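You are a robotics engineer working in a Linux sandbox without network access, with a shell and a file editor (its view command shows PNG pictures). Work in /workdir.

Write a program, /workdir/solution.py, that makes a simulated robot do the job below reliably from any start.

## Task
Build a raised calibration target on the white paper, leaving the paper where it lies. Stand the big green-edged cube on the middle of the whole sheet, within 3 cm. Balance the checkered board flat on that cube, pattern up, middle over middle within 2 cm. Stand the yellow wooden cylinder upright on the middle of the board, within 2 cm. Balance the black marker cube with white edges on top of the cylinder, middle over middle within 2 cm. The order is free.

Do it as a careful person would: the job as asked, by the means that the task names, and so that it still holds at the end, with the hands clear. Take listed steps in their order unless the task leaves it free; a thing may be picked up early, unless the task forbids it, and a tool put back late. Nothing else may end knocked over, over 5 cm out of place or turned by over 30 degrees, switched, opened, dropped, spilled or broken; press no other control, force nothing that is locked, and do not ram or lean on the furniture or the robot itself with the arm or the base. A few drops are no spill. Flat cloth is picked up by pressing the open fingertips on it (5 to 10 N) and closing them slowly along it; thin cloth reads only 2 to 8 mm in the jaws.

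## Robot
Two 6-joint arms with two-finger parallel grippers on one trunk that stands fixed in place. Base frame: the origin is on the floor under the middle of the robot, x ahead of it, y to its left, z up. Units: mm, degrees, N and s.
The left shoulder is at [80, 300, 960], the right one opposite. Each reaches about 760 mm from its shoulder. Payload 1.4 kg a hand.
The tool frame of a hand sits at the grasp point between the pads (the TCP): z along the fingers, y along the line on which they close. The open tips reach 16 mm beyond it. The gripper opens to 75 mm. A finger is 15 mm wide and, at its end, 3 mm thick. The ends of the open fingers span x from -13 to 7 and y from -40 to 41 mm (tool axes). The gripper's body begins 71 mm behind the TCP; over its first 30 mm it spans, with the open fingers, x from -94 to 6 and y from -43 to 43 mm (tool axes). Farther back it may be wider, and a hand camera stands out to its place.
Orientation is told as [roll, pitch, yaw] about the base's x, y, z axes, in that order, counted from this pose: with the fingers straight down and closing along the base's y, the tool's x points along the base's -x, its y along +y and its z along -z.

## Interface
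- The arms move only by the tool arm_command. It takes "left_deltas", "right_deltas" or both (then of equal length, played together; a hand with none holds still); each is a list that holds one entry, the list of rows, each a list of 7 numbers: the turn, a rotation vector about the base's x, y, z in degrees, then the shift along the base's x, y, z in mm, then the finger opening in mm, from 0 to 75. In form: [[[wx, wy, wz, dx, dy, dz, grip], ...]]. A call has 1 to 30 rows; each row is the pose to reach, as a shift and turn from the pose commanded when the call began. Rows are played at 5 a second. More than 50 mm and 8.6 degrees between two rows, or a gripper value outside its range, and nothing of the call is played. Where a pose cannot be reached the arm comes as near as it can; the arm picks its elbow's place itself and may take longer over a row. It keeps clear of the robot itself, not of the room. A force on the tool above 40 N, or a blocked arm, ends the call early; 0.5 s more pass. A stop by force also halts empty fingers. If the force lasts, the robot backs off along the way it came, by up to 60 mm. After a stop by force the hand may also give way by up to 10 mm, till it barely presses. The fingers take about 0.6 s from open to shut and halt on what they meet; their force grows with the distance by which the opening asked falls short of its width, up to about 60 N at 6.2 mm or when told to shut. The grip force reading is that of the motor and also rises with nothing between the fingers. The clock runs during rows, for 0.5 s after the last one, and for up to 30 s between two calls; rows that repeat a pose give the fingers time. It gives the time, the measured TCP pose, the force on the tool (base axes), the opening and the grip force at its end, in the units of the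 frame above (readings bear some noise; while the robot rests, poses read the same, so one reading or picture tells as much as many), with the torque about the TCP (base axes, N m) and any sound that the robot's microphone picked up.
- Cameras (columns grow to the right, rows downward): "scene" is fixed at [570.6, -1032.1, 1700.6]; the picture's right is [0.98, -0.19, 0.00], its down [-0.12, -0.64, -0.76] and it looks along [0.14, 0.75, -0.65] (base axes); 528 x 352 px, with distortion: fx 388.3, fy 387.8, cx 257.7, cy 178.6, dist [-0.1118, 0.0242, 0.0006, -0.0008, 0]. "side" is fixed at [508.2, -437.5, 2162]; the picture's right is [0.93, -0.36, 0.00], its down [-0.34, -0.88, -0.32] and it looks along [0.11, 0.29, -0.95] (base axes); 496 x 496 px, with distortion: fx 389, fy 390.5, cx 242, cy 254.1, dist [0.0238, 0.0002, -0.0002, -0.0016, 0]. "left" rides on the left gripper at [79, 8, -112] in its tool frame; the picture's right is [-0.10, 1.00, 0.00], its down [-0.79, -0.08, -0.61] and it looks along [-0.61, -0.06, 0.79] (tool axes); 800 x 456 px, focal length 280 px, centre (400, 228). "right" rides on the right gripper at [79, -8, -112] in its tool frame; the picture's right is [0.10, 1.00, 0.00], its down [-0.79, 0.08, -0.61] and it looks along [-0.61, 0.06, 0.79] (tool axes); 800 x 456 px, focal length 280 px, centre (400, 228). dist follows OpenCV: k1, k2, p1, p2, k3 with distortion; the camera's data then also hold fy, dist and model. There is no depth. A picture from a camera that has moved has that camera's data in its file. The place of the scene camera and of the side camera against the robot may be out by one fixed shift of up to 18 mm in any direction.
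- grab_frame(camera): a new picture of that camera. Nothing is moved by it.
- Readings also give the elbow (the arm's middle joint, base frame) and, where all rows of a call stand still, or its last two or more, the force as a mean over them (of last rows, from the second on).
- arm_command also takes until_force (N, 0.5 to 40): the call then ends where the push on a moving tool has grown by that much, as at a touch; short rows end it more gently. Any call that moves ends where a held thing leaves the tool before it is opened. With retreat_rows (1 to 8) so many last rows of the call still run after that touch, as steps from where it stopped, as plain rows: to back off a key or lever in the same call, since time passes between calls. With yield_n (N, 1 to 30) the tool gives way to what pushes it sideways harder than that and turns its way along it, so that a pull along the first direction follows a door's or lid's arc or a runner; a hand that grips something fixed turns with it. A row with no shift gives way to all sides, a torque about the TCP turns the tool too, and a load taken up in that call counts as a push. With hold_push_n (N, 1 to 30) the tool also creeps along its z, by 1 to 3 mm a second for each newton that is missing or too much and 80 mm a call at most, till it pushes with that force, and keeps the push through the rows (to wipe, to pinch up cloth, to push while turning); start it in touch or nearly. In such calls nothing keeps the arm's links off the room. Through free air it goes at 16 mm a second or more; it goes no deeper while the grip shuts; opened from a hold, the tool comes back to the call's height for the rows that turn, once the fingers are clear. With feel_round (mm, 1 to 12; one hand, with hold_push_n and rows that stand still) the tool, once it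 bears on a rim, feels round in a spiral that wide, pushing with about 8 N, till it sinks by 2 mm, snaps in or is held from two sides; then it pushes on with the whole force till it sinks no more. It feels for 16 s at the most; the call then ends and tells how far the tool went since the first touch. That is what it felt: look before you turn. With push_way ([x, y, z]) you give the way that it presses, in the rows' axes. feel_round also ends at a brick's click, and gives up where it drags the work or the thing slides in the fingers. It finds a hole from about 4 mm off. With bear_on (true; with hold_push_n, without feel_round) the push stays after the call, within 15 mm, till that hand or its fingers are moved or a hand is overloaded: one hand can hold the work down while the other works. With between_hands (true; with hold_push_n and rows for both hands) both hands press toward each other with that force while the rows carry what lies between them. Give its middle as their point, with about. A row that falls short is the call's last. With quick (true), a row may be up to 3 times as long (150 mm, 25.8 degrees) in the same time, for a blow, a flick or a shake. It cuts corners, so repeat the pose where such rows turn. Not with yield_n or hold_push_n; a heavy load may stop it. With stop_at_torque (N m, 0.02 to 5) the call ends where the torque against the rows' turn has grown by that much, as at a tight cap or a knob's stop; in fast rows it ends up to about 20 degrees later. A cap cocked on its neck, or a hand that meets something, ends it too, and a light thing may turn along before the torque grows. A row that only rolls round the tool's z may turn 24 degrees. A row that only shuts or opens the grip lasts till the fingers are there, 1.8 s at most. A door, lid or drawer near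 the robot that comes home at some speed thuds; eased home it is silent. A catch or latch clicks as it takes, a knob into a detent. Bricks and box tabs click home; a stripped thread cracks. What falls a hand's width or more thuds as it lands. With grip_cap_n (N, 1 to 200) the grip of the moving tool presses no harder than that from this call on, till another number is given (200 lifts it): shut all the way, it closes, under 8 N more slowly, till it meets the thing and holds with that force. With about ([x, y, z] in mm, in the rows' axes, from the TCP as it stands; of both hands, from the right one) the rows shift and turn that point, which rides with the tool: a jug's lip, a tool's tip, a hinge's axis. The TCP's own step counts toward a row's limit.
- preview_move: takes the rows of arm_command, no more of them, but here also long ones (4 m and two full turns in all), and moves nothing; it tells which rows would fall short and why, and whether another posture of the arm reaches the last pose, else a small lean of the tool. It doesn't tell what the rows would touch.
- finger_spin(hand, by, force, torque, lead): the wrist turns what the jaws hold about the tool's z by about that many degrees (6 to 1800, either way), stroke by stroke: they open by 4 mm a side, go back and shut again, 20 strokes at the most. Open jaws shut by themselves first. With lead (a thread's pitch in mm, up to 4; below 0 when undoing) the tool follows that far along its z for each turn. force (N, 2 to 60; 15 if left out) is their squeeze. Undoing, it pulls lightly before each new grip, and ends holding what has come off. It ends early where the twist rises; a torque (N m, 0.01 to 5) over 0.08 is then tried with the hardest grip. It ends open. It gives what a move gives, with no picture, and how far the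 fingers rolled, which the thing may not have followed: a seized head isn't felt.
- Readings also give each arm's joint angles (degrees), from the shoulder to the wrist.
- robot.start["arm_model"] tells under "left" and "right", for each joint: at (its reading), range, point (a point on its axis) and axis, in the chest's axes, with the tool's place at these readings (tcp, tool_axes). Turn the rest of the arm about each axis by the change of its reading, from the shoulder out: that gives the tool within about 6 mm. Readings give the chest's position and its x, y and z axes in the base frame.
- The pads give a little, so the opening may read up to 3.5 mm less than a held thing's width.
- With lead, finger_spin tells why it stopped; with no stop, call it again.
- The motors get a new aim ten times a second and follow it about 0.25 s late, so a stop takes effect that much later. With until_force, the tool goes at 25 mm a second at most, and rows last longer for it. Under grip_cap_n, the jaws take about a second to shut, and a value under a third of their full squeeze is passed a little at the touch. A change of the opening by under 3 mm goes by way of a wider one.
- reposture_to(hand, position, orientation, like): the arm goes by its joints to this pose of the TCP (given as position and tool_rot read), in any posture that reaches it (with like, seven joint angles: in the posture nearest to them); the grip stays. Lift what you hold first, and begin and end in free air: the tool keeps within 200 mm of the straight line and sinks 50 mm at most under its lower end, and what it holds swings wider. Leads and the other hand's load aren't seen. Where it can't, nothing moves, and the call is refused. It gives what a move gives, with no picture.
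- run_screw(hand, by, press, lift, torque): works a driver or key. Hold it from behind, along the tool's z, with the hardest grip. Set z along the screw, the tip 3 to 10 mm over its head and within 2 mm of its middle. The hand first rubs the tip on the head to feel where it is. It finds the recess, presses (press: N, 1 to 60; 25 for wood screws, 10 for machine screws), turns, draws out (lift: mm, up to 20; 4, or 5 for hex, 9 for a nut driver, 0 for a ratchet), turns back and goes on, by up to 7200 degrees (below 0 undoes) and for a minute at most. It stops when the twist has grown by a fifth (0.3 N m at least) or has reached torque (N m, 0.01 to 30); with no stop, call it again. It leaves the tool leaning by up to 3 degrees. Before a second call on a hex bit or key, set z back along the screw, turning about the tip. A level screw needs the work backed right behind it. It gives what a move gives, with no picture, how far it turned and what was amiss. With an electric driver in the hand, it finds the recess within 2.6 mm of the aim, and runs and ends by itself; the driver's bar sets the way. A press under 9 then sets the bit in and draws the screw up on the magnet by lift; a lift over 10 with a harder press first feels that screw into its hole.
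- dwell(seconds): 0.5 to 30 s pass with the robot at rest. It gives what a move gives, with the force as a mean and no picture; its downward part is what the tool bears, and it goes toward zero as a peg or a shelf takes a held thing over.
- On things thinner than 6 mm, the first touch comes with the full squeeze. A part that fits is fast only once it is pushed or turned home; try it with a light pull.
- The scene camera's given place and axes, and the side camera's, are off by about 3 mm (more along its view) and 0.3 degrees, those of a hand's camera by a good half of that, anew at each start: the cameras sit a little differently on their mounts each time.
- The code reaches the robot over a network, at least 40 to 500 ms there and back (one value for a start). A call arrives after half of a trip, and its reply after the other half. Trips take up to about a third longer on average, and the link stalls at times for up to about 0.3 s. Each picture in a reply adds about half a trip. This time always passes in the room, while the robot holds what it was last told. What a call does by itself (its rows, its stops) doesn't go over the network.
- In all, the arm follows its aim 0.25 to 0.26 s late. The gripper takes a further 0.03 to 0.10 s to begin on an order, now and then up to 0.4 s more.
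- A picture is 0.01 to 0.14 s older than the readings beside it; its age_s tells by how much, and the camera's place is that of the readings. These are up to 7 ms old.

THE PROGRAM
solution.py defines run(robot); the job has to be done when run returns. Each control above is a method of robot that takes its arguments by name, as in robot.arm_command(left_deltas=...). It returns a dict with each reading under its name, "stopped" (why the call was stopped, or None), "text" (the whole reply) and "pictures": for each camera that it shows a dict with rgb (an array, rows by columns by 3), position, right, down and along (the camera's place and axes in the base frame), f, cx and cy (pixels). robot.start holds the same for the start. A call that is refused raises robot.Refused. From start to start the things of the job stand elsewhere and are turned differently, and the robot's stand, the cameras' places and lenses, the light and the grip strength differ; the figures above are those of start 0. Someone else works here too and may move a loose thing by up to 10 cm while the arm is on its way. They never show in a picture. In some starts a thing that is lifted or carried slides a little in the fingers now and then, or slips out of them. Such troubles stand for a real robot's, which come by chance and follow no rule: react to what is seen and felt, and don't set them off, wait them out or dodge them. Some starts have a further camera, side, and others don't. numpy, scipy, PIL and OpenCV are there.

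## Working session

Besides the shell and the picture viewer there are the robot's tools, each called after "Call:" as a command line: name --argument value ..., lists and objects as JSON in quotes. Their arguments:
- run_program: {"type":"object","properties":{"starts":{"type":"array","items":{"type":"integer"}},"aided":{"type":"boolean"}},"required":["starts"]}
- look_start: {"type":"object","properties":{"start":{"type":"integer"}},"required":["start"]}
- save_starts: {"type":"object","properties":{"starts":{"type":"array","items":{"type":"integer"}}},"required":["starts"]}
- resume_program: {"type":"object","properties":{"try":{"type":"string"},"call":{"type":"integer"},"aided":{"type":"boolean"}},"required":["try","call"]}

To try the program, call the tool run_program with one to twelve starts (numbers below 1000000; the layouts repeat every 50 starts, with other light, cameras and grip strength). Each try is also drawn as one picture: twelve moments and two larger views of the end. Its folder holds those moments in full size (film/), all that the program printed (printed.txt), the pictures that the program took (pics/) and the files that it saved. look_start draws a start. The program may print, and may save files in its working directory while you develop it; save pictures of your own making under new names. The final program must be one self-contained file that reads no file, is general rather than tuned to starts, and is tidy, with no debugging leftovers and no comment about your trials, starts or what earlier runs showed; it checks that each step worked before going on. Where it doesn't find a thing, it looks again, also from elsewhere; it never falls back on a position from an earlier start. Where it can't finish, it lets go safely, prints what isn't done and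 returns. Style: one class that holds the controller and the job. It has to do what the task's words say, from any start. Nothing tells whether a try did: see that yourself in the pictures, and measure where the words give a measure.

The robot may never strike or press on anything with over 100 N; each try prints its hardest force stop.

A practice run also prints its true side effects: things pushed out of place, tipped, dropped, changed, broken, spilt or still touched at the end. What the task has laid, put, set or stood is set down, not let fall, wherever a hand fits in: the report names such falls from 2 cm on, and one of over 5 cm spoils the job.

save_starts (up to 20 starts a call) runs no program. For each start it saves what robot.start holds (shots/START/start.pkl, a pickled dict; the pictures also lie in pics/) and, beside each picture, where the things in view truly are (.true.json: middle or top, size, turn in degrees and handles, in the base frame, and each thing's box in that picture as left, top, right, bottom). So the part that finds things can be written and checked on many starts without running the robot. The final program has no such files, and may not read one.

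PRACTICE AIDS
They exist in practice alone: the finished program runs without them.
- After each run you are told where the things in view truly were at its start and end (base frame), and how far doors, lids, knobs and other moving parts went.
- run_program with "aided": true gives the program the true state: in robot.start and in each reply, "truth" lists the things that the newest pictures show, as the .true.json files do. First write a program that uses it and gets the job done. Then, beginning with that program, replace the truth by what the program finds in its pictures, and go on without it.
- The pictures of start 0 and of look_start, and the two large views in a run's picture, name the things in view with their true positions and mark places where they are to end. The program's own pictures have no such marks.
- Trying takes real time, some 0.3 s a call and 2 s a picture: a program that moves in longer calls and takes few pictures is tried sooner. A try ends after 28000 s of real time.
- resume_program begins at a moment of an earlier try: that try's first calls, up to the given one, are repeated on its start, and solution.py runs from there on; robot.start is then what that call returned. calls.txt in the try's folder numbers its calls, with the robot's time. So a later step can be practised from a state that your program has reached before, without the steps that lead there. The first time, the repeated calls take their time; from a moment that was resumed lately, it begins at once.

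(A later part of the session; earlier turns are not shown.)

```bash
cd /workdir/dev; ls -la; wc -l p*.py; cat mk.sh; cat p1_geometry.py
```

```text
total 264
drwxr-xr-x 3 agent agent  4096 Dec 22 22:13 .
drwxr-xr-x 8 agent agent  4096 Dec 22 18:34 ..
-rw-r--r-- 1 agent agent  1312 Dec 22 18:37 a1.py
-rw-r--r-- 1 agent agent  1288 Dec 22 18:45 a2.py
-rw-r--r-- 1 agent agent  1912 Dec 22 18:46 a3.py
-rw-r--r-- 1 agent agent   955 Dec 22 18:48 a4.py
-rw-r--r-- 1 agent agent  1630 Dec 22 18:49 a5.py
-rw-r--r-- 1 agent agent  1184 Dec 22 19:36 a6.py
-rw-r--r-- 1 agent agent  1013 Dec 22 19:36 a7.py
-rw-r--r-- 1 agent agent  1899 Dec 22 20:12 b1.py
-rw-r--r-- 1 agent agent  4492 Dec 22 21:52 devwrap.py
-rw-r--r-- 1 agent agent  1160 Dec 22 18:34 e1.py
-rw-r--r-- 1 agent agent  1168 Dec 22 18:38 e2.py
-rw-r--r-- 1 agent agent  1645 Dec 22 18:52 e3.py
-rw-r--r-- 1 agent agent  1141 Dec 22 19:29 e4.py
-rw-r--r-- 1 agent agent 41595 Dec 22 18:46 err.pkl
-rw-r--r-- 1 agent agent  3523 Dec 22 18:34 kin0.py
-rw-r--r-- 1 agent agent  2824 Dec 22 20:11 load.py
-rw-r--r-- 1 agent agent   683 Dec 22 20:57 m1.py
-rw-r--r-- 1 agent agent   839 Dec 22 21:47 m2.py
-rw-r--r-- 1 agent agent   721 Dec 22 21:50 m3.py
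-rw-r--r-- 1 agent agent   175 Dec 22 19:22 mk.sh
-rw-r--r-- 1 agent agent   382 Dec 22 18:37 mont.py
drwxr-xr-x 2 agent agent  4096 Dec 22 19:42 old
-rw-r--r-- 1 agent agent 14856 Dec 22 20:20 p1_geometry.py
-rw-r--r-- 1 agent agent 15890 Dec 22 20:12 p2_vision.py
-rw-r--r-- 1 agent agent 11853 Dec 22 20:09 p3_sense.py
-rw-r--r-- 1 agent agent 15775 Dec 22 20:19 p4_plan.py
-rw-r--r-- 1 agent agent  7270 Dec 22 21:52 p5_move.py
-rw-r--r-- 1 agent agent 14970 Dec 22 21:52 p6_job.py
-rw-r--r-- 1 agent agent   726 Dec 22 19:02 t1.py
-rw-r--r-- 1 agent agent   972 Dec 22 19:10 t2.py
-rw-r--r-- 1 agent agent   626 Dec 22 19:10 t3.py
-rw-r--r-- 1 agent agent  1056 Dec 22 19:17 t4.py
-rw-r--r-- 1 agent agent  1583 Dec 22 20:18 t5.py
-rw-r--r-- 1 agent agent  1146 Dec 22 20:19 t6.py
-rw-r--r-- 1 agent agent  5353 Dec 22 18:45 vis0.py
-rw-r--r-- 1 agent agent   711 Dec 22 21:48 x1.py
-rw-r--r-- 1 agent agent  1120 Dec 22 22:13 x2.py
  334 p1_geometry.py
  304 p2_vision.py
  235 p3_sense.py
  257 p4_plan.py
  121 p5_move.py
  298 p6_job.py
 1549 total
cd /workdir/dev; cat p[0-9]_*.py > ../solution.py; [ "$1" = final ] || cat devwrap.py >> ../solution.py; python -c "import ast;ast.parse(open('/workdir/solution.py').read())"
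"""Builds a raised calibration target on the paper: green cube, board, cylinder, marker cube.

The hand cameras fit edge models of the things. One Kalman filter joins these fits into the
things' places and into each arm's calibration. Grips and routes are chosen by searching a
kinematic and collision model. The board is too wide for the jaws, so it is first drawn over the
bench's front edge and then taken by its rim.

Units are mm and degrees. A pose is a 4 x 4 matrix in the base frame; most functions also take
stacks of poses.
"""
import re
from itertools import product

import cv2
import numpy as np
from scipy.spatial.transform import Rotation

# ---------------------------------------------------------------- the things

BENCH_Z = 860.0
NEAREST_EDGE = 280.0
LAYERS = ("green", "board", "cylinder", "marker")
SIZE = {
    "paper": np.array([279.4, 215.9, 0.5]),
    "board": np.array([150.0, 110.0, 18.0]),
    "green": np.array([60.0, 60.0, 60.0]),
    "marker": np.array([50.0, 50.0, 50.0]),
    "cylinder": np.array([36.0, 36.0, 70.0]),
    "blue": np.array([40.0, 40.0, 40.0]),
}
LABEL = {"paper": "paper", "board": "checkered board", "green": "green cube",
         "marker": "marker cube", "cylinder": "cylinder", "blue": "blue cube"}
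WEIGHT = {"green": 1.4, "board": 2.0, "cylinder": 0.45, "marker": 1.0}  # N
SUPPORT = dict(zip(LAYERS, ("paper",) + LAYERS))
ALLOWED_OFFSET = {"green": 30.0, "board": 20.0, "cylinder": 20.0, "marker": 20.0}
WANTED_OFFSET = {"green": 25.0, "board": 11.0, "cylinder": 11.0, "marker": 11.0}

# Where a hand's camera looks first (y counts toward the hand's own side), and where it searches.
SURVEY_POINTS = [(480, 280), (620, 250), (580, 60), (470, 80)]
SEARCH_POINTS = [(x, y) for y in (0, -200, 200, -400, 400) for x in (420, 570, 720)]

# ---------------------------------------------------------------- the robot

SIDE = {"left": 1, "right": -1}
OTHER = {"left": "right", "right": "left"}
OPEN = 75.0
SHOULDER, UPPER_ARM, FOREARM, WRIST_LINK, FOREARM_BEND = 20.0, 264.0, 252.2, 73.9, 13.77
LEAST_FOLD = 10.0  # The elbow is never straightened further.
TCP_TO_WRIST = np.array([-43.6, 0.0, -166.6])
JOINT_LOW = np.array([-110.0, -80.0, 20.0, -88.0, -88.0, -118.0])
JOINT_HIGH = np.array([110.0, 118.0, 172.0, 88.0, 88.0, 118.0])
COMPLIANCE = np.array([0.72, 0.72, 0.72, 5.7, 5.7, 5.7])  # degrees per N m
PLATFORM_MIDDLE, PLATFORM_HALF = np.array([20.0, 0.0, 835.0]), np.array([150.0, 425.0, 27.0])
FINGERS_DOWN = np.diag([-1.0, 1.0, -1.0, 1.0])

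# Spheres (x, y, z, radius) in the tool frame; a finger's y counts from its inner face.
FINGER_SPHERES = np.array(
    [(x, 2.5, z, 2.5) for x in (-10.5, -3, 4.5) for z in (13.5, 0)]
    + [(x, 4, -15, 4) for x in (-15, -6, 3)] + [(x, 7, -32, 7) for x in (-30, -15, 0)]
    + [(x, 10, -48, 10) for x in (-52, -28, -3)] + [(x, 13, -62, 13) for x in (-78, -54, -30, -6)])
BODY_SPHERES = np.array(
    [(x, y, -86, 17) for x in (-79, -44, -9) for y in (-33, 0, 33)]
    + [(-44, 0, z, 32) for z in (-115, -142, -167)] + [(x, 0, -120, 7) for x in (5, 30, 55)])
CAMERA_SPHERE = {hand: (85, 8 * side, -120, 18) for hand, side in SIDE.items()}
HAND_OUTLINE = np.array([(0, 0, -15), (-45, 0, -85), (-45, 0, -160), (55, 0, -120)])
FOREARM_SPHERES = np.array([(0, 0, z, 40) for z in (-252, -190, -126, -63, 0)])
WRIST_SPHERES = np.array([(0, 0, 35, 35), (45, 0, 0, 35)])
PARKED = {hand: np.array([40.0 * side, -10.0, 105.0, 50.0, 0.0, 0.0]) for hand, side in SIDE.items()}

# How far an arm may be from its readings: joint zeros, base pose, camera mount, joint play.
ARM_SPREAD = np.array([0.6, 0.6, 0.7, 3.0, 2.0, 3.0,
                       9.0, 3.0, 3.0, 0.4, 0.4, 0.1,
                       1.7, 1.7, 1.7, 0.2, 0.2, 0.2,
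                       0.1, 0.1, 0.1, 0.15, 0.15, 0.15])
ZEROS, BASE, MOUNT, PLAY = (slice(i, i + 6) for i in (0, 6, 12, 18))

# The filter's state: the errors of both arms, then a small step of each thing's pose.
SLOT = {"left": slice(0, 24), "right": slice(24, 48),
        **{name: slice(48 + 6 * i, 54 + 6 * i) for i, name in enumerate(SIZE)}}
ANYWHERE, ANYWHERE_FLAT = [60, 60, 60, 30, 30, 30], [60, 60, 0.4, 0.25, 0.25, 30]


# ---------------------------------------------------------------- poses and kinematics

def about(axis, degrees):
    """Turn about the axis "x", "y" or "z"."""
    angle = np.radians(np.asarray(degrees, float))
    i, j = {"x": (1, 2), "y": (2, 0), "z": (0, 1)}[axis]
    pose = np.tile(np.eye(4), angle.shape + (1, 1))
    pose[..., i, i] = pose[..., j, j] = np.cos(angle)
    pose[..., j, i], pose[..., i, j] = np.sin(angle), -np.sin(angle)
    return pose


def shift(vector):
    vector = np.asarray(vector, float)
    pose = np.tile(np.eye(4), vector.shape[:-1] + (1, 1))
    pose[..., :3, 3] = vector
    return pose


def rise(height):
    return shift(np.multiply.outer(height, [0.0, 0.0, 1.0]))


def inverse(pose):
    return np.linalg.inv(pose)


def carry_points(pose, points):
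    return points @ np.swapaxes(pose[..., :3, :3], -1, -2) + pose[..., None, :3, 3]


def nudged(pose, step):
    """The pose shifted by step[:3] and turned about its own origin by the vector step[3:]."""
    result = pose.copy()
    result[:3, 3] += step[:3]
    result[:3, :3] = cv2.Rodrigues(np.radians(step[3:]))[0] @ pose[:3, :3]
    return result


def step_between(start, end):
    """The step for which nudged(start, step) is end."""
    turn = Rotation.from_matrix(end[:3, :3] @ start[:3, :3].T).as_rotvec(degrees=True)
    return np.r_[end[:3, 3] - start[:3, 3], turn]


def distance(a, b):
    return float(np.linalg.norm(a[:3, 3] - b[:3, 3]))


def bearing(vector):
    return np.degrees(np.arctan2(vector[..., 1], vector[..., 0]))


def tilt(pose):
    return float(np.degrees(np.arccos(np.clip(pose[2, 2], -1, 1))))


def pointing(heading, pitch, roll=0.0):
    """Tool orientation: pitch 0 is straight down, 90 is level along the heading."""
    return about("z", heading) @ about("y", -np.asarray(pitch)) @ about("z", roll) @ FINGERS_DOWN


def read_pose(reply, hand):
    turn = np.eye(4)
    turn[:3, :3] = Rotation.from_euler("xyz", reply[f"{hand}_tool_rot"], degrees=True).as_matrix()
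    return shift(reply[f"{hand}_position"]) @ turn @ FINGERS_DOWN


def arm_frames(joints):
    """Poses of elbow, forearm's end, wrist and tool, seen from the arm's foot."""
    swing, shoulder, elbow, pitch, yaw, roll = np.moveaxis(joints, -1, 0)
    upper = about("z", swing) @ shift([SHOULDER, 0, 0]) @ about("y", shoulder) @ rise(UPPER_ARM)
    fore = upper @ about("y", elbow - FOREARM_BEND) @ rise(FOREARM)
    wrist = fore @ about("y", pitch + FOREARM_BEND - 180) @ rise(-WRIST_LINK)
    tool = wrist @ about("x", yaw) @ about("z", roll) @ FINGERS_DOWN @ shift(-TCP_TO_WRIST)
    return upper, fore, wrist, tool


def arm_joints(tool):
    """Joint angles for a tool pose seen from the arm's foot; too far a pose gives a stretched arm."""
    wrist = (tool @ shift(TCP_TO_WRIST))[..., :3, 3]
    swing = bearing(wrist)
    local = about("z", -swing) @ tool @ FINGERS_DOWN
    yaw = -np.arcsin(np.clip(local[..., 1, 2], -1, 1))
    lean = np.arctan2(local[..., 0, 2], local[..., 2, 2])
    roll = np.arctan2(local[..., 1, 0], local[..., 1, 1])
    out = np.hypot(wrist[..., 0], wrist[..., 1]) - SHOULDER + WRIST_LINK * np.sin(lean)
    up = wrist[..., 2] + WRIST_LINK * np.cos(lean)
    fold = (out ** 2 + up ** 2 - UPPER_ARM ** 2 - FOREARM ** 2) / (2 * UPPER_ARM * FOREARM)
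    fold = np.arccos(np.clip(fold, -1, np.cos(np.radians(LEAST_FOLD))))
    shoulder = np.arctan2(out, up) - np.arctan2(FOREARM * np.sin(fold),
                                                UPPER_ARM + FOREARM * np.cos(fold))
    elbow = fold + np.radians(FOREARM_BEND)
    angles = np.degrees([shoulder, elbow, lean + np.pi - shoulder - elbow, yaw, roll])
    return np.stack([swing, *angles], axis=-1)


def joint_lag(joints):
    """How far friction lets each joint trail its command; the shoulder's grows with the reach."""
    reach = np.linalg.norm(arm_frames(joints)[-1][:2, 3])
    return np.array([0.17, 0.12 + 0.001 * reach, 0.27, 0.27, 0.20, 0.28])


def load_sag(joints, name, grip):
    """How far each joint must be sent on to bear a held thing's weight."""
    up, down = ((arm_frames(joints[..., None, :] + step)[-1] @ inverse(grip))[..., 2, 3]
                for step in (np.eye(6), -np.eye(6)))
    return COMPLIANCE * WEIGHT[name] * (up - down) / np.radians(2) / 1000


def within_limits(joints):
    return np.clip(joints, JOINT_LOW + 1, JOINT_HIGH - 1)


def joint_path(*stops):
    """Joint angles in small steps through the stops."""
    legs = [np.linspace(a, b, int(np.abs(b - a).max() / 1.5) + 2)[1:] for a, b in zip(stops, stops[1:])]
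    return np.vstack([stops[0], *legs])


def joint_margin(joints):
    """The least way that a joint has left; for the elbow, 3 mm of spare reach count as a degree."""
    fold = np.radians(joints[..., 2] - FOREARM_BEND)
    spare_reach = (UPPER_ARM + FOREARM) * (1 - np.cos(fold / 2))
    return np.minimum(np.minimum(joints - JOINT_LOW, JOINT_HIGH - joints).min(axis=-1), spare_reach / 3 - 1)


def straight_line(start, end, spacing):
    step = step_between(start, end)
    count = int(max(np.linalg.norm(step[:3]) / spacing, np.linalg.norm(step[3:]) / 4)) + 1
    return np.array([nudged(start, step * t) for t in np.linspace(0, 1, count + 1)])


FOOT = {hand: shift([60.0, 300.0 * side, 960.0]) for hand, side in SIDE.items()}


# ---------------------------------------------------------------- shapes

CUBE_TURNS = np.array([face @ about("z", spin) for spin in (0, 90, 180, 270) for face in (
    np.eye(4), about("x", 90), about("x", -90), about("y", 90), about("y", -90), about("x", 180))])


def corners(name):
    if name != "cylinder":
        return np.array(list(product((-0.5, 0.5), repeat=3))) * SIZE[name]
    angles = np.radians(np.arange(0, 360, 10))
    return np.array([(np.cos(a), np.sin(a), end) for a in angles for end in (-1, 1)]) * SIZE[name] / 2


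def skin(name):
    """Points spread over a thing's surface."""
    axes = [np.linspace(-size / 2, size / 2, int(size / 28) + 2) for size in SIZE[name]]
    points = np.array(list(product(*axes)))
    if name == "cylinder":
        points[:, :2] *= SIZE[name][0] / 2 / np.maximum(np.hypot(*points.T[:2]), 1)[:, None]
    return points


def box_distance(points, half):
    outside = np.abs(points) - half
    return np.linalg.norm(np.maximum(outside, 0), axis=-1) + np.minimum(outside.max(axis=-1), 0)


def thing_distance(name, pose, points):
    local = (points - pose[:3, 3]) @ pose[:3, :3]
    if name == "cylinder":
        local = np.stack([np.hypot(local[..., 0], local[..., 1]), local[..., 2]], axis=-1)
        return box_distance(local, SIZE[name][1:] / 2)
    return box_distance(local, SIZE[name] / 2)


def likest(name, pose, model):
    """Of the poses in which the thing looks just the same, the one turned most like model."""
    if name == "cylinder":
        axis = pose[:3, 2] * (1 if pose[:3, 2] @ model[:3, 2] >= 0 else -1)
        turn = Rotation.align_vectors([axis], [model[:3, 2]])[0].as_rotvec(degrees=True)
        return nudged(model, np.r_[pose[:3, 3] - model[:3, 3], turn])
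    turns = {"board": np.eye(4)[None], "paper": about("z", [0, 180])}.get(name, CUBE_TURNS)
    options = pose @ turns
    return options[np.argmax((options[:, :3, :3] * model[:3, :3]).sum(axis=(1, 2)))]


def standing(name, place, yaw, level):
    return shift([place[0], place[1], level + SIZE[name][2] / 2]) @ about("z", yaw)


def top_of(name, pose):
    return float(carry_points(pose, corners(name))[:, 2].max())


def bottom_of(name, pose):
    return float(carry_points(pose, corners(name))[:, 2].min())


# ---------------------------------------------------------------- grips

def block_grips(*seats):
    """Tool poses in an upright thing's frame with the jaws closing level, and what each costs.

    A seat is the TCP's height over the middle and how far it stays short of it.
    """
    choices = list(product(seats, range(-40, 96, 4)))
    return (np.array([rise(height) @ pointing(0, pitch) @ rise(-short) for (height, short), pitch in choices]),
            np.array([0.004 * height + 0.02 * short + 0.001 * abs(pitch - 30)
                      for (height, short), pitch in choices]))


def rim_grips():
    """Tool poses in the board's frame with the jaws round its rim, and what each costs."""
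    half = SIZE["board"] / 2 - [RIM_DEPTH, RIM_DEPTH, 9]
    grips, costs = [], []
    for x, y, heading, roll in product(np.linspace(-1, 1, 7), np.linspace(-1, 1, 5), range(0, 360, 15), (-90, 90)):
        grip = shift(half * [x, y, 0]) @ pointing(heading, 90, roll)
        middle = inverse(grip)[:3, 3]
        parts = np.vstack([BODY_SPHERES, CAMERA_SPHERE["left"]])
        room = box_distance(carry_points(grip, parts[:, :3]), SIZE["board"] / 2) - parts[:, 3]
        pad = box_distance(carry_points(grip, PAD_CORNERS), SIZE["board"] / 2 + [0, 0, 50])
        if max(abs(x), abs(y)) == 1 and room.min() > 12 and pad.max() < -3 and middle[2] > 0:
            grips.append(grip)
            costs.append(0.002 * np.linalg.norm(middle) + 0.003 * abs(middle[0]))
    return np.array(grips), np.array(costs)


RIM_DEPTH = 16.0
PAD_CORNERS = np.array(list(product((-9, 6), [0], (0, 14))))
GRIPS = {"green": block_grips((3, 0), (13, 0), (13, 10)), "marker": block_grips((3, 0), (10, 0), (10, 7)),
         "cylinder": block_grips((8, 0), (20, 0), (12, 8), (22, 7)), "board": rim_grips()}
GRIP_WIDTH = {"green": 60.0, "board": 18.0, "cylinder": 36.0, "marker": 50.0}
APPROACH_WIDTH = {"green": OPEN, "board": 52.0, "cylinder": OPEN, "marker": OPEN}
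BACK_OFF, LIFT, HOVER = 60.0, 30.0, 10.0
FOOTHOLD = 16.0  # So far behind the bench's edge the overhanging board's middle stays.
HOOK_HEIGHT, HOOK_GAP, HOOK_LIFT = 5.0, 12.0, 50.0
FINGERTIP = np.array([7.0, 0.0, 16.0])
SIGHT = np.array([-0.30, 0.0, 0.95])  # Along this the hand camera sees past the fingers.
FAST, CARRYING, SLOW, CREEPING = 40.0, 26.0, 12.0, 5.0  # mm a row


def alike_frames(name, pose):
    """The frames in which a resting cube or cylinder may be gripped with the jaws closing level."""
    pose = likest(name, pose, np.eye(4))
    if name != "cylinder":
        return pose @ about("z", range(0, 360, 90))
    if tilt(pose) < 45:
        return pose @ about("z", range(0, 360, 8))
    return shift(pose[:3, 3]) @ np.array([about("z", bearing(pose[:3, 2]) + end) @ about("y", 90) @ about("z", spin)
                                          for end in (0, 180) for spin in (0, 180)])


def hook_pose(side, pitch, aside, gap):
    """Tool pose with the fingertips behind a side of the board, given by a frame at its foot."""
    behind = (SIZE["board"][2] - HOOK_HEIGHT) * np.tan(np.radians(pitch)) + gap
    return side @ shift([behind, aside, HOOK_HEIGHT]) @ pointing(0, pitch) @ shift(-FINGERTIP)
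```

```bash
cd /workdir/dev; cat p4_plan.py
```

```text
    # ------------------------------------------------------------ room to move

    def spheres(self, hand, joints, opening):
        """Middles and radii of spheres that cover hand and forearm."""
        _, forearm, wrist, tool = self.links(hand, joints)
        finger = FINGER_SPHERES + [0, opening / 2, 0, 0]
        parts = [(tool, np.vstack([finger, finger * [1, -1, 1, 1], BODY_SPHERES, CAMERA_SPHERE[hand]])),
                 (wrist, WRIST_SPHERES), (forearm, FOREARM_SPHERES)]
        return (np.concatenate([carry_points(frame, part[:, :3]) for frame, part in parts], axis=-2),
                np.concatenate([part[:, 3] for _, part in parts]))

    def world(self, hand, without=(), parked=False):
        """The obstacles for a hand: things by their names, and the other arm as a few big spheres."""
        other = OTHER[hand]
        own = self.held.get(hand, [None])[0]
        world = {name: pose for name, pose in self.scene().items() if name not in (*without, own, "paper")}
        elbow, forearm, _, tool = self.links(other, PARKED[other] if parked else self.joints(other))
        world["arm"] = np.vstack([carry_points(frame, points) for frame, points in (
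            (tool, HAND_OUTLINE), (forearm, FOREARM_SPHERES[:, :3]),
            (elbow, np.outer([-90, -180, -270], [0, 0, 1])))])
        return world

    def room(self, points, world):
        """The distance from each point to the nearest obstacle."""
        outside = np.stack([self.edge - points[..., 0], points[..., 2] - BENCH_Z], axis=-1)
        room = np.minimum(np.linalg.norm(np.maximum(outside, 0), axis=-1) + np.minimum(outside.max(axis=-1), 0),
                          box_distance(points - PLATFORM_MIDDLE, PLATFORM_HALF))
        if not room.size:
            return room
        low, high = points.reshape(-1, 3).min(axis=0), points.reshape(-1, 3).max(axis=0)
        for name, pose in world.items():
            for middle in pose if name == "arm" else [pose[:3, 3]]:
                if box_distance(middle - (low + high) / 2, (high - low) / 2) < 170:
                    room = np.minimum(room, np.linalg.norm(points - middle, axis=-1) - 55 if name == "arm"
                                      else thing_distance(name, pose, points))
        return room

    def clearance(self, hand, joints, opening, world):
        points, radii = self.spheres(hand, joints, opening)
        return (self.room(points, world) - radii).min(axis=-1)

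    def ease(self, hand, stations, opening, world):
        """How well the hand can pass through these tool poses (first axis): 0 is the limit, 1 ample."""
        joints = self.joints_for(hand, np.asarray(stations))
        ease = joint_margin(joints).min(axis=0) / 6
        some = ease > 0
        ease[some] = np.minimum(ease[some], self.clearance(hand, joints[:, some], opening, world).min(axis=0) / 12)
        return np.minimum(ease, 1) + 0.04 * np.clip(ease, 0, 4)

    def grip_ease(self, hand, name, tools, world):
        """The ease of taking or leaving a thing at these tool poses."""
        stations = tools, tools @ rise(-BACK_OFF), rise(LIFT) @ tools
        return self.ease(hand, stations, APPROACH_WIDTH[name], world)

    # ------------------------------------------------------------ choosing grips

    def pick_options(self, hand, name, pose, grips, world):
        """For each grip, the ease of the best way to take the thing with it, and that tool pose."""
        if name == "board":
            tools = pose @ grips
            level = np.cross([0, 0, 1], tools[:, :3, 2])
            dips = np.array([0, 7, 14, 21])
            turns = Rotation.from_rotvec(np.multiply.outer(dips, level).reshape(-1, 3), degrees=True)
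            tools = np.tile(tools, (len(dips), 1, 1, 1))
            tools[..., :3, :3] = turns.as_matrix().reshape(len(dips), -1, 3, 3) @ tools[..., :3, :3]
            extra = 0.008 * dips[:, None]
        else:
            tools, extra = alike_frames(name, pose)[:, None] @ grips, 0
        ease = self.grip_ease(hand, name, tools, world) - extra
        return ease.max(axis=0), tools[ease.argmax(axis=0), np.arange(len(grips))]

    def place_options(self, hand, name, targets, grips, world):
        """For each grip, the ease of the best of these target poses, and that pose."""
        room, points = np.full(len(targets), np.inf), carry_points(targets, skin(name))
        for other, pose in world.items():
            if other != "arm":
                under = (other == SUPPORT[name]) & (targets[:, 2, 3] > top_of(other, pose) + 5)
                room = np.minimum(room, np.where(under, np.inf, thing_distance(other, pose, points).min(axis=1)))
        ease = self.grip_ease(hand, name, targets[:, None] @ grips, world)
        ease = np.where(room[:, None] < 14, np.minimum(ease, (room[:, None] - 4) / 12), ease)
        return ease.max(axis=0), targets[ease.argmax(axis=0)]

    def tower_targets(self, name):
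        """The poses, in every turn, that a layer may have in the tower."""
        lower = ("paper",) + LAYERS[:LAYERS.index(name)]
        base = [each for each in lower if each == "paper" or self.offset(each) < np.inf][-1]
        place = self.things[base][:2, 3]
        if base == "paper":
            way = min((foot[:2, 3] - place for foot in FOOT.values()), key=np.linalg.norm)
            place = place + way * np.clip(np.linalg.norm(way) - 675, 0, 17) / np.linalg.norm(way)
        return standing(name, place, np.arange(0, 360, 8), BENCH_Z + sum(SIZE[each][2] for each in lower))

    def free_spots(self, name, keep_off=()):
        """Places on the bare bench where a cube or the cylinder can be left."""
        spots = np.array(list(product(self.edge + np.array([50, 90, 140, 200]), range(-400, 330, 45), [BENCH_Z])))
        for other, pose in self.things.items():
            if other != name:
                level = np.column_stack([spots[:, :2], np.full(len(spots), pose[2, 3])])
                spots = spots[thing_distance(other, pose, level) > (40 if other == "paper" else 70)]
        for point in keep_off:
            spots = spots[np.linalg.norm(spots + [0, 0, 40] - point, axis=1) > 90]
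        return spots

    def spare_places(self, name):
        """Poses in which a layer can be left beside the tower; the board must overhang the edge."""
        if name == "board":
            spots, turns = [(self.edge + FOOTHOLD, y, BENCH_Z) for y in range(-400, 401, 40)], range(0, 360, 90)
        else:
            spots, turns = self.free_spots(name), range(0, 360, 30)
        return np.concatenate([standing(name, spot, turns, BENCH_Z) for spot in spots])

    def plan_move(self, name, pose, targets, without=()):
        """The best hand and grip to bring a thing from a pose to one of the targets."""
        plans = [{"ease": -1.0, "merit": -9.0}]
        grips, costs = GRIPS[name]
        for hand in SIDE:
            world = self.world(hand, (name, *without), parked=True)
            pick, tools = self.pick_options(hand, name, pose, grips, world)
            some = np.flatnonzero(pick > 0)
            if len(some):
                place, goals = self.place_options(hand, name, targets, grips[some], world)
                ease = np.minimum(pick[some], place)
                merit = ease + 0.1 * (pick[some] + place) - costs[some] + self.random.normal(0, self.unrest, len(some))
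                best = merit.argmax()
                tool, grip = tools[some[best]], grips[some[best]]
                plans.append({"ease": ease[best], "merit": merit[best], "hand": hand, "name": name, "tool": tool,
                              "grip": grip, "targets": targets, "stations": [tool, goals[best] @ grip]})
        return max(plans, key=lambda plan: plan["merit"])

    def plan_relay(self, name, without=(), keep_off=()):
        """A move to the free spot and turn from which a thing can best go on to the tower."""
        pose, spots, grips = self.things[name], self.free_spots(name, keep_off), GRIPS[name][0]
        lying = tilt(likest(name, pose, np.eye(4))) > 45
        plans = [{"ease": -1.0, "merit": -9.0}]
        for turns in RESTING_TURNS[name][:1 + lying] if len(spots) else []:
            frames = np.array([alike_frames(name, rise(-bottom_of(name, turn)) @ turn) for turn in turns])
            frames = shift(spots)[:, None, None] @ frames[:, ::2 if frames.shape[1] > 4 else 1]
            legs = np.full((2, len(spots), len(turns)), -1.0)
            for hand in SIDE:
                world = self.world(hand, (name, *without), parked=True)
                ends = (self.pick_options(hand, name, pose, grips, world)[0],
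                        self.place_options(hand, name, self.tower_targets(name), grips, world)[0])
                for leg, end in zip(legs, ends):
                    some = np.flatnonzero(end > max(0.7 * end.max(), 0))
                    for index in some[::len(some) // 14 + 1]:
                        ease = self.grip_ease(hand, name, frames @ grips[index], world).max(axis=-1)
                        np.maximum(leg, np.minimum(ease, end[index]), out=leg)
            merit = legs.min(axis=0) + 0.1 * legs.sum(axis=0) + 0.0005 * np.minimum(spots[:, :1] - self.edge, 100)
            merit -= 0.0002 * np.linalg.norm(spots - pose[:3, 3], axis=1)[:, None]
            best = np.unravel_index(merit.argmax(), merit.shape)
            plan = self.plan_move(name, pose, alike_frames(name, frames[best][0]), without)
            plans.append({**plan, "ease": min(plan["ease"], legs[1][best]), "merit": merit[best], "relay": True})
        return max(plans, key=lambda plan: plan["merit"])

    def plan_pull(self, without=()):
        """The best stroke to draw the board over the front edge, with the fingertips behind its far side."""
        pose = self.things["board"]
        sides = pose @ about("z", range(0, 360, 90)) @ shift([(75, 0, -9), (55, 0, -9)] * 2)
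        start = sides[sides[:, 0, 0].argmax()]
        end = shift([self.edge + FOOTHOLD + np.linalg.norm((inverse(pose) @ start)[:2, 3]), pose[1, 3], BENCH_Z])
        goal = end @ inverse(start) @ pose
        onward = self.plan_move("board", goal, self.tower_targets("board"), without)
        sweep = carry_points(straight_line(pose, goal, 15), skin("board")[1::2])
        choices = np.array(list(product(range(10, 56, 3), (0, -15, 15))))
        plans = []
        for hand in SIDE:
            world = self.world(hand, ("board", *without), parked=True)
            strokes = np.array([[hook_pose(side, *choice, gap) for choice in choices]
                                for side, gap in ((start, HOOK_GAP), (end, 0))])
            ease = self.ease(hand, np.vstack([rise(7) @ strokes, rise(HOOK_LIFT) @ strokes]), OPEN, world)
            ease = np.minimum(ease, min(onward["ease"] + 0.2, self.room(sweep, world).min() / 10))
            merit = ease - 0.004 * choices[:, 0] - 0.005 * np.abs(choices[:, 1])
            best = merit.argmax()
            plans.append({"ease": ease[best], "merit": merit[best], "hand": hand, "name": "board",
                          "stroke": strokes[:, best], "swept": sweep.reshape(-1, 3),
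                          "stations": [*strokes[:, best], *onward.get("stations", [])]})
        return max(plans, key=lambda plan: plan["merit"])

    def plan_layer(self, name, without=()):
        """The next step that brings a layer nearer to its place."""
        pose = self.things[name]
        plan = self.plan_move(name, pose, self.tower_targets(name), without)
        if plan["ease"] > 0.7:
            return plan
        if name != "board":
            detour = self.plan_relay(name, without)
        elif pose[0, 3] > self.edge + FOOTHOLD + 3 and pose[2, 3] < BENCH_Z + 14:
            detour = self.plan_pull(without)
        else:
            return plan
        return detour if detour["ease"] > plan["ease"] + 0.1 else plan

    def plan_step(self, name):
        """As plan_layer, but a layer that rests on this one or is in the way is moved aside first."""
        if self.burden(name):
            while self.burden(name):
                name = self.burden(name)
            return {**self.plan_move(name, self.things[name], self.spare_places(name)), "relay": True}
        plan = self.plan_layer(name)
        later = LAYERS[LAYERS.index(name) + 1:]
        blockers = [(other,) for other in later if other != "board"] + [("cylinder", "marker")] * (len(later) > 1)
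        for without in blockers if plan["ease"] < 0.6 else []:
            freed = self.plan_layer(name, without)
            if freed["ease"] > max(plan["ease"] + 0.3, 0.3):
                keep_off = [*carry_points(np.array(freed["stations"]), HAND_OUTLINE).reshape(-1, 3),
                            *freed.get("swept", [])]
                clearing = self.plan_relay(without[0], keep_off=keep_off)
                if clearing["ease"] > 0.2:
                    return clearing
        return plan

    # ------------------------------------------------------------ choosing viewpoints and routes

    def viewpoint(self, hand, point):
        """Joint angles from which the hand's camera sees a point well, and what that view costs."""
        outward = bearing(point - FOOT[hand][:3, 3])
        turn, pitch, reach = np.array(list(product(range(-60, 61, 15), range(0, 81, 8), (200, 250, 310, 390, 490)))).T
        tools = pointing(outward + turn, pitch)
        cameras = point - reach[:, None] * (tools[:, :3, :3] @ SIGHT)
        tools[:, :3, 3] = cameras - tools[:, :3, :3] @ self.mount[hand][:3, 3]
        joints, world = self.joints_for(hand, tools), self.world(hand)
        points, radii = self.spheres(hand, joints, OPEN)
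        height = (points[..., 2] - radii).min(axis=1) - BENCH_Z
        room = (self.room(points, world) - radii).min(axis=1)
        rays = point + np.linspace(0.4, 1, 7)[:, None, None] * (cameras - point)
        cost = (reach / 250 + (pitch / 55) ** 2 + np.abs(turn) / 200
                + np.abs(joints - self.joints(hand)).max(axis=1) / 200
                + 2 * (self.room(rays, world).min(axis=0) < 25) + self.random.normal(0, 8 * self.unrest, len(turn)))
        cost[(joint_margin(joints) < 3) | (height < 100) | (room < 45)] = np.inf
        return joints[cost.argmin()], cost.min()

    def route(self, hand, goal):
        """A free joint path to the goal, or None: direct if that keeps clear, else higher or nearer the body."""
        start, world = self.joints(hand), self.world(hand)
        ends = self.links(hand, np.array([start, goal]))[-1]
        inward = FOOT[hand][:3, 3] - ends[:, :3, 3]
        inward *= [1, 1, 0] / np.linalg.norm(inward[:, :2], axis=1)[:, None]
        detours = [within_limits(self.joints_for(hand, shift(inward * back + [0, 0, up]) @ ends))
                   for back in (0, 70, 160) for up in (25, 55, 100, 160, 230)]
        options = [[]] + detours + [[PARKED[hand]]] + [[a, PARKED[hand], b] for a, b in detours[2::5]]
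        best, best_slack = None, -np.inf
        for stops in options:
            path = joint_path(start, *stops, goal)
            tools = self.links(hand, path)[-1]
            room = self.clearance(hand, path, self.width(hand), world)
            if hand in self.held:
                name, grip = self.held[hand]
                room = np.minimum(room, self.room(carry_points(tools @ inverse(grip), skin(name)), world).min(axis=1))
            gone = np.r_[0, np.linalg.norm(np.diff(tools[:, :3, 3], axis=0), axis=1).cumsum()]
            wanted = np.minimum(np.minimum(room[0] + 0.1 * gone, room[-1] + 0.1 * (gone[-1] - gone)), 28)
            slack = (room - wanted).min()
            if slack > -3:
                return path
            if slack > best_slack and room.min() > min(5, room[0] - 1, room[-1] - 1):
                best, best_slack = path, slack
        return best
```

```bash
cd /workdir/dev; cat p5_move.py
```

```text
    # ------------------------------------------------------------ moving

    def play(self, hand, poses, openings):
        """Sends poses (as the arm reads them) and finger openings as one call. Gives what went wrong, if anything."""
        rows = [[*map(float, np.roll(step_between(self.command[hand], pose), 3)), float(opening)]
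                for pose, opening in zip(poses, openings)]
        try:
            self.note(self.robot.arm_command(**{f"{hand}_deltas": [rows]}))
        except self.robot.Refused as refusal:
            return f"was refused a move ({refusal})"
        short = re.search(r"out of reach.*?row (\d+).*?short by ([\d.]+) mm", self.reading["text"])
        last = min(int(short[1]), len(rows)) - 1 if short else -1
        self.command[hand], self.opening[hand] = poses[last], openings[last]
        if self.reading["stopped"]:
            # The robot counts on from where the hand stopped; a load has drawn the arm down since.
            joints, lag = self.joints(hand), joint_lag(self.joints(hand))
            self.sag[hand] *= hand in self.held and self.holds(hand, self.held[hand][0])
            drop = self.sag[hand] - np.clip(self.sag[hand], -lag, lag)
            self.command[hand] = FOOT[hand] @ arm_frames(joints + drop)[-1]
            return self.reading["stopped"]
        if short:
            # The robot counts on from the measured turn, and from the measured place if that fell short.
            ahead = (self.command[hand] - self.measured[hand])[:3, 3]
            self.command[hand] = shift(ahead * (float(short[2]) == 0)) @ self.measured[hand]
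            return "fell short"
        return None

    def joint_aims(self, hand, path, bearing_load):
        """The commands that drive the arm along a joint path, and those that just keep it at each point.

        The first lead each joint by its lag and by its sag under the load; on a short way, a joint
        that is seen to trail farther keeps that lead. The second let friction bear a part of a
        heavy load, as the robot takes too wide a gap at the end of a call for a blocked arm.
        """
        first = arm_joints(inverse(FOOT[hand]) @ self.command[hand])
        lead, lag = first - self.sag[hand] - path[0], joint_lag(path[-1])
        most = lag + (1.2 if np.abs(path - path[0]).max() < 20 else 0)
        low, high = np.clip(lead, -most, -lag), np.clip(lead, lag, most)
        sags = load_sag(path, *self.held[hand]) if bearing_load and hand in self.held else 0 * path
        driving = [first]
        for before, joints, sag in zip(path, path[1:], sags[1:]):
            lead = np.clip(lead + 8 * (joints - before), low, high)
            driving.append(joints + lead + sag)
        self.sag[hand] = sags[-1]
        heavy = (np.abs(sags) > lag) & (np.abs(sags).sum(axis=1, keepdims=True) > 3.5)
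        keeping = np.where(heavy, path + sags - 0.6 * lag * np.sign(sags), driving)
        return np.clip([driving, keeping], JOINT_LOW + 0.3, JOINT_HIGH - 0.3)

    def follow(self, hand, path, speed, bearing_load=True):
        """Moves along a joint path, starting and ending gently, and lets the arm come to rest."""
        aims = self.joint_aims(hand, path, bearing_load)
        poses = arm_frames(aims[0])[-1]
        steps = np.array([step_between(a, b) for a, b in zip(poses, poses[1:])])
        rows = np.max([np.linalg.norm(steps[:, :3], axis=1) / speed,
                       np.linalg.norm(steps[:, 3:], axis=1) / (2 + speed / 8),
                       np.abs(np.diff(aims[0], axis=0)).max(axis=1) / (2 + speed / 6)], axis=0)
        rows = np.r_[0, rows.cumsum()]
        count = int(rows[-1]) + 3
        pace = np.minimum(np.minimum(np.arange(count) + 1, count - np.arange(count)) / 3, 1)
        pace = np.r_[pace, 0, 0].cumsum()
        aims = np.apply_along_axis(lambda angles: np.interp(pace / pace[-1] * rows[-1], rows, angles), 1, aims)
        driving, keeping = FOOT[hand] @ arm_frames(aims)[-1]
        for part in np.array_split(range(len(driving)), len(driving) // 29 + 1):
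            poses = [*driving[part], keeping[part[-1]]]
            trouble = self.play(hand, poses, [self.opening[hand]] * len(poses))
            if trouble:
                raise RuntimeError(f"the {hand} hand {trouble}")

    def travel(self, hand, goal, may_clear=True):
        """Goes through free air; the other hand makes way if it has to."""
        path = self.route(hand, goal)
        if path is None and may_clear and OTHER[hand] not in self.held:
            self.travel(OTHER[hand], PARKED[OTHER[hand]], may_clear=False)
            path = self.route(hand, goal)
        if path is None:
            raise RuntimeError(f"no free way for the {hand} hand")
        self.follow(hand, path, CARRYING if hand in self.held else FAST)

    def glide(self, hand, tool, speed, bearing_load=True):
        """Moves the tool in a straight line."""
        path = self.joints_for(hand, straight_line(self.tool(hand), tool, 3))
        self.follow(hand, np.vstack([self.joints(hand), within_limits(path[1:])]), speed, bearing_load)

    def glide_exactly(self, hand, tool, speed, tolerance=2.5):
        """Glides and corrects until the tool is there."""
        for _ in range(4):
            self.glide(hand, tool, speed)
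            miss = step_between(self.tool(hand), tool)
            if np.linalg.norm(miss[:3]) > 15:
                raise RuntimeError(f"the {hand} hand is held up")
            if np.linalg.norm(miss[:3]) < tolerance and np.linalg.norm(miss[3:]) < 1.5:
                return

    def set_fingers(self, hand, *openings):
        """Takes the fingers through these openings; if the call is cut short, straight to the last."""
        for rows in (openings, openings[-1:] * 4):
            trouble = self.play(hand, [self.command[hand]] * len(rows), rows)
            if not trouble:
                return
        raise RuntimeError(f"the {hand} hand {trouble}")

    def withdraw(self, hand):
        """Opens an empty hand and takes it out from among the things, backward or upward."""
        if self.opening[hand] == 0:
            self.set_fingers(hand, *np.linspace(self.width(hand), 50, 5).clip(0, OPEN)[1:])
        world, tool = self.world(hand), self.tool(hand)
        if self.clearance(hand, self.joints(hand), self.width(hand), world) < 25:
            ends = [rise(up) @ tool @ rise(-back) for up, back in ((0, BACK_OFF), (BACK_OFF, 0), (30, 30))]
            ways = np.array([[nudged(tool, step_between(tool, end) * part) for end in ends]
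                             for part in np.linspace(0.2, 1, 5)])
            ease = np.mean([self.ease(hand, [stations], self.width(hand), world) for stations in ways], axis=0)
            self.glide(hand, ends[ease.argmax()], SLOW)

    def park(self, hand):
        """Takes a hand aside. A wide miss there means that the robot counts from another commanded pose."""
        if np.abs(self.joints(hand) - PARKED[hand]).max() > 4:
            self.travel(hand, PARKED[hand])
            miss = step_between(FOOT[hand] @ arm_frames(PARKED[hand])[-1], self.measured[hand])
            if hand not in self.held and (np.linalg.norm(miss[:3]) > 6 or np.linalg.norm(miss[3:]) > 1.6):
                self.command[hand] = nudged(self.command[hand], miss)
```

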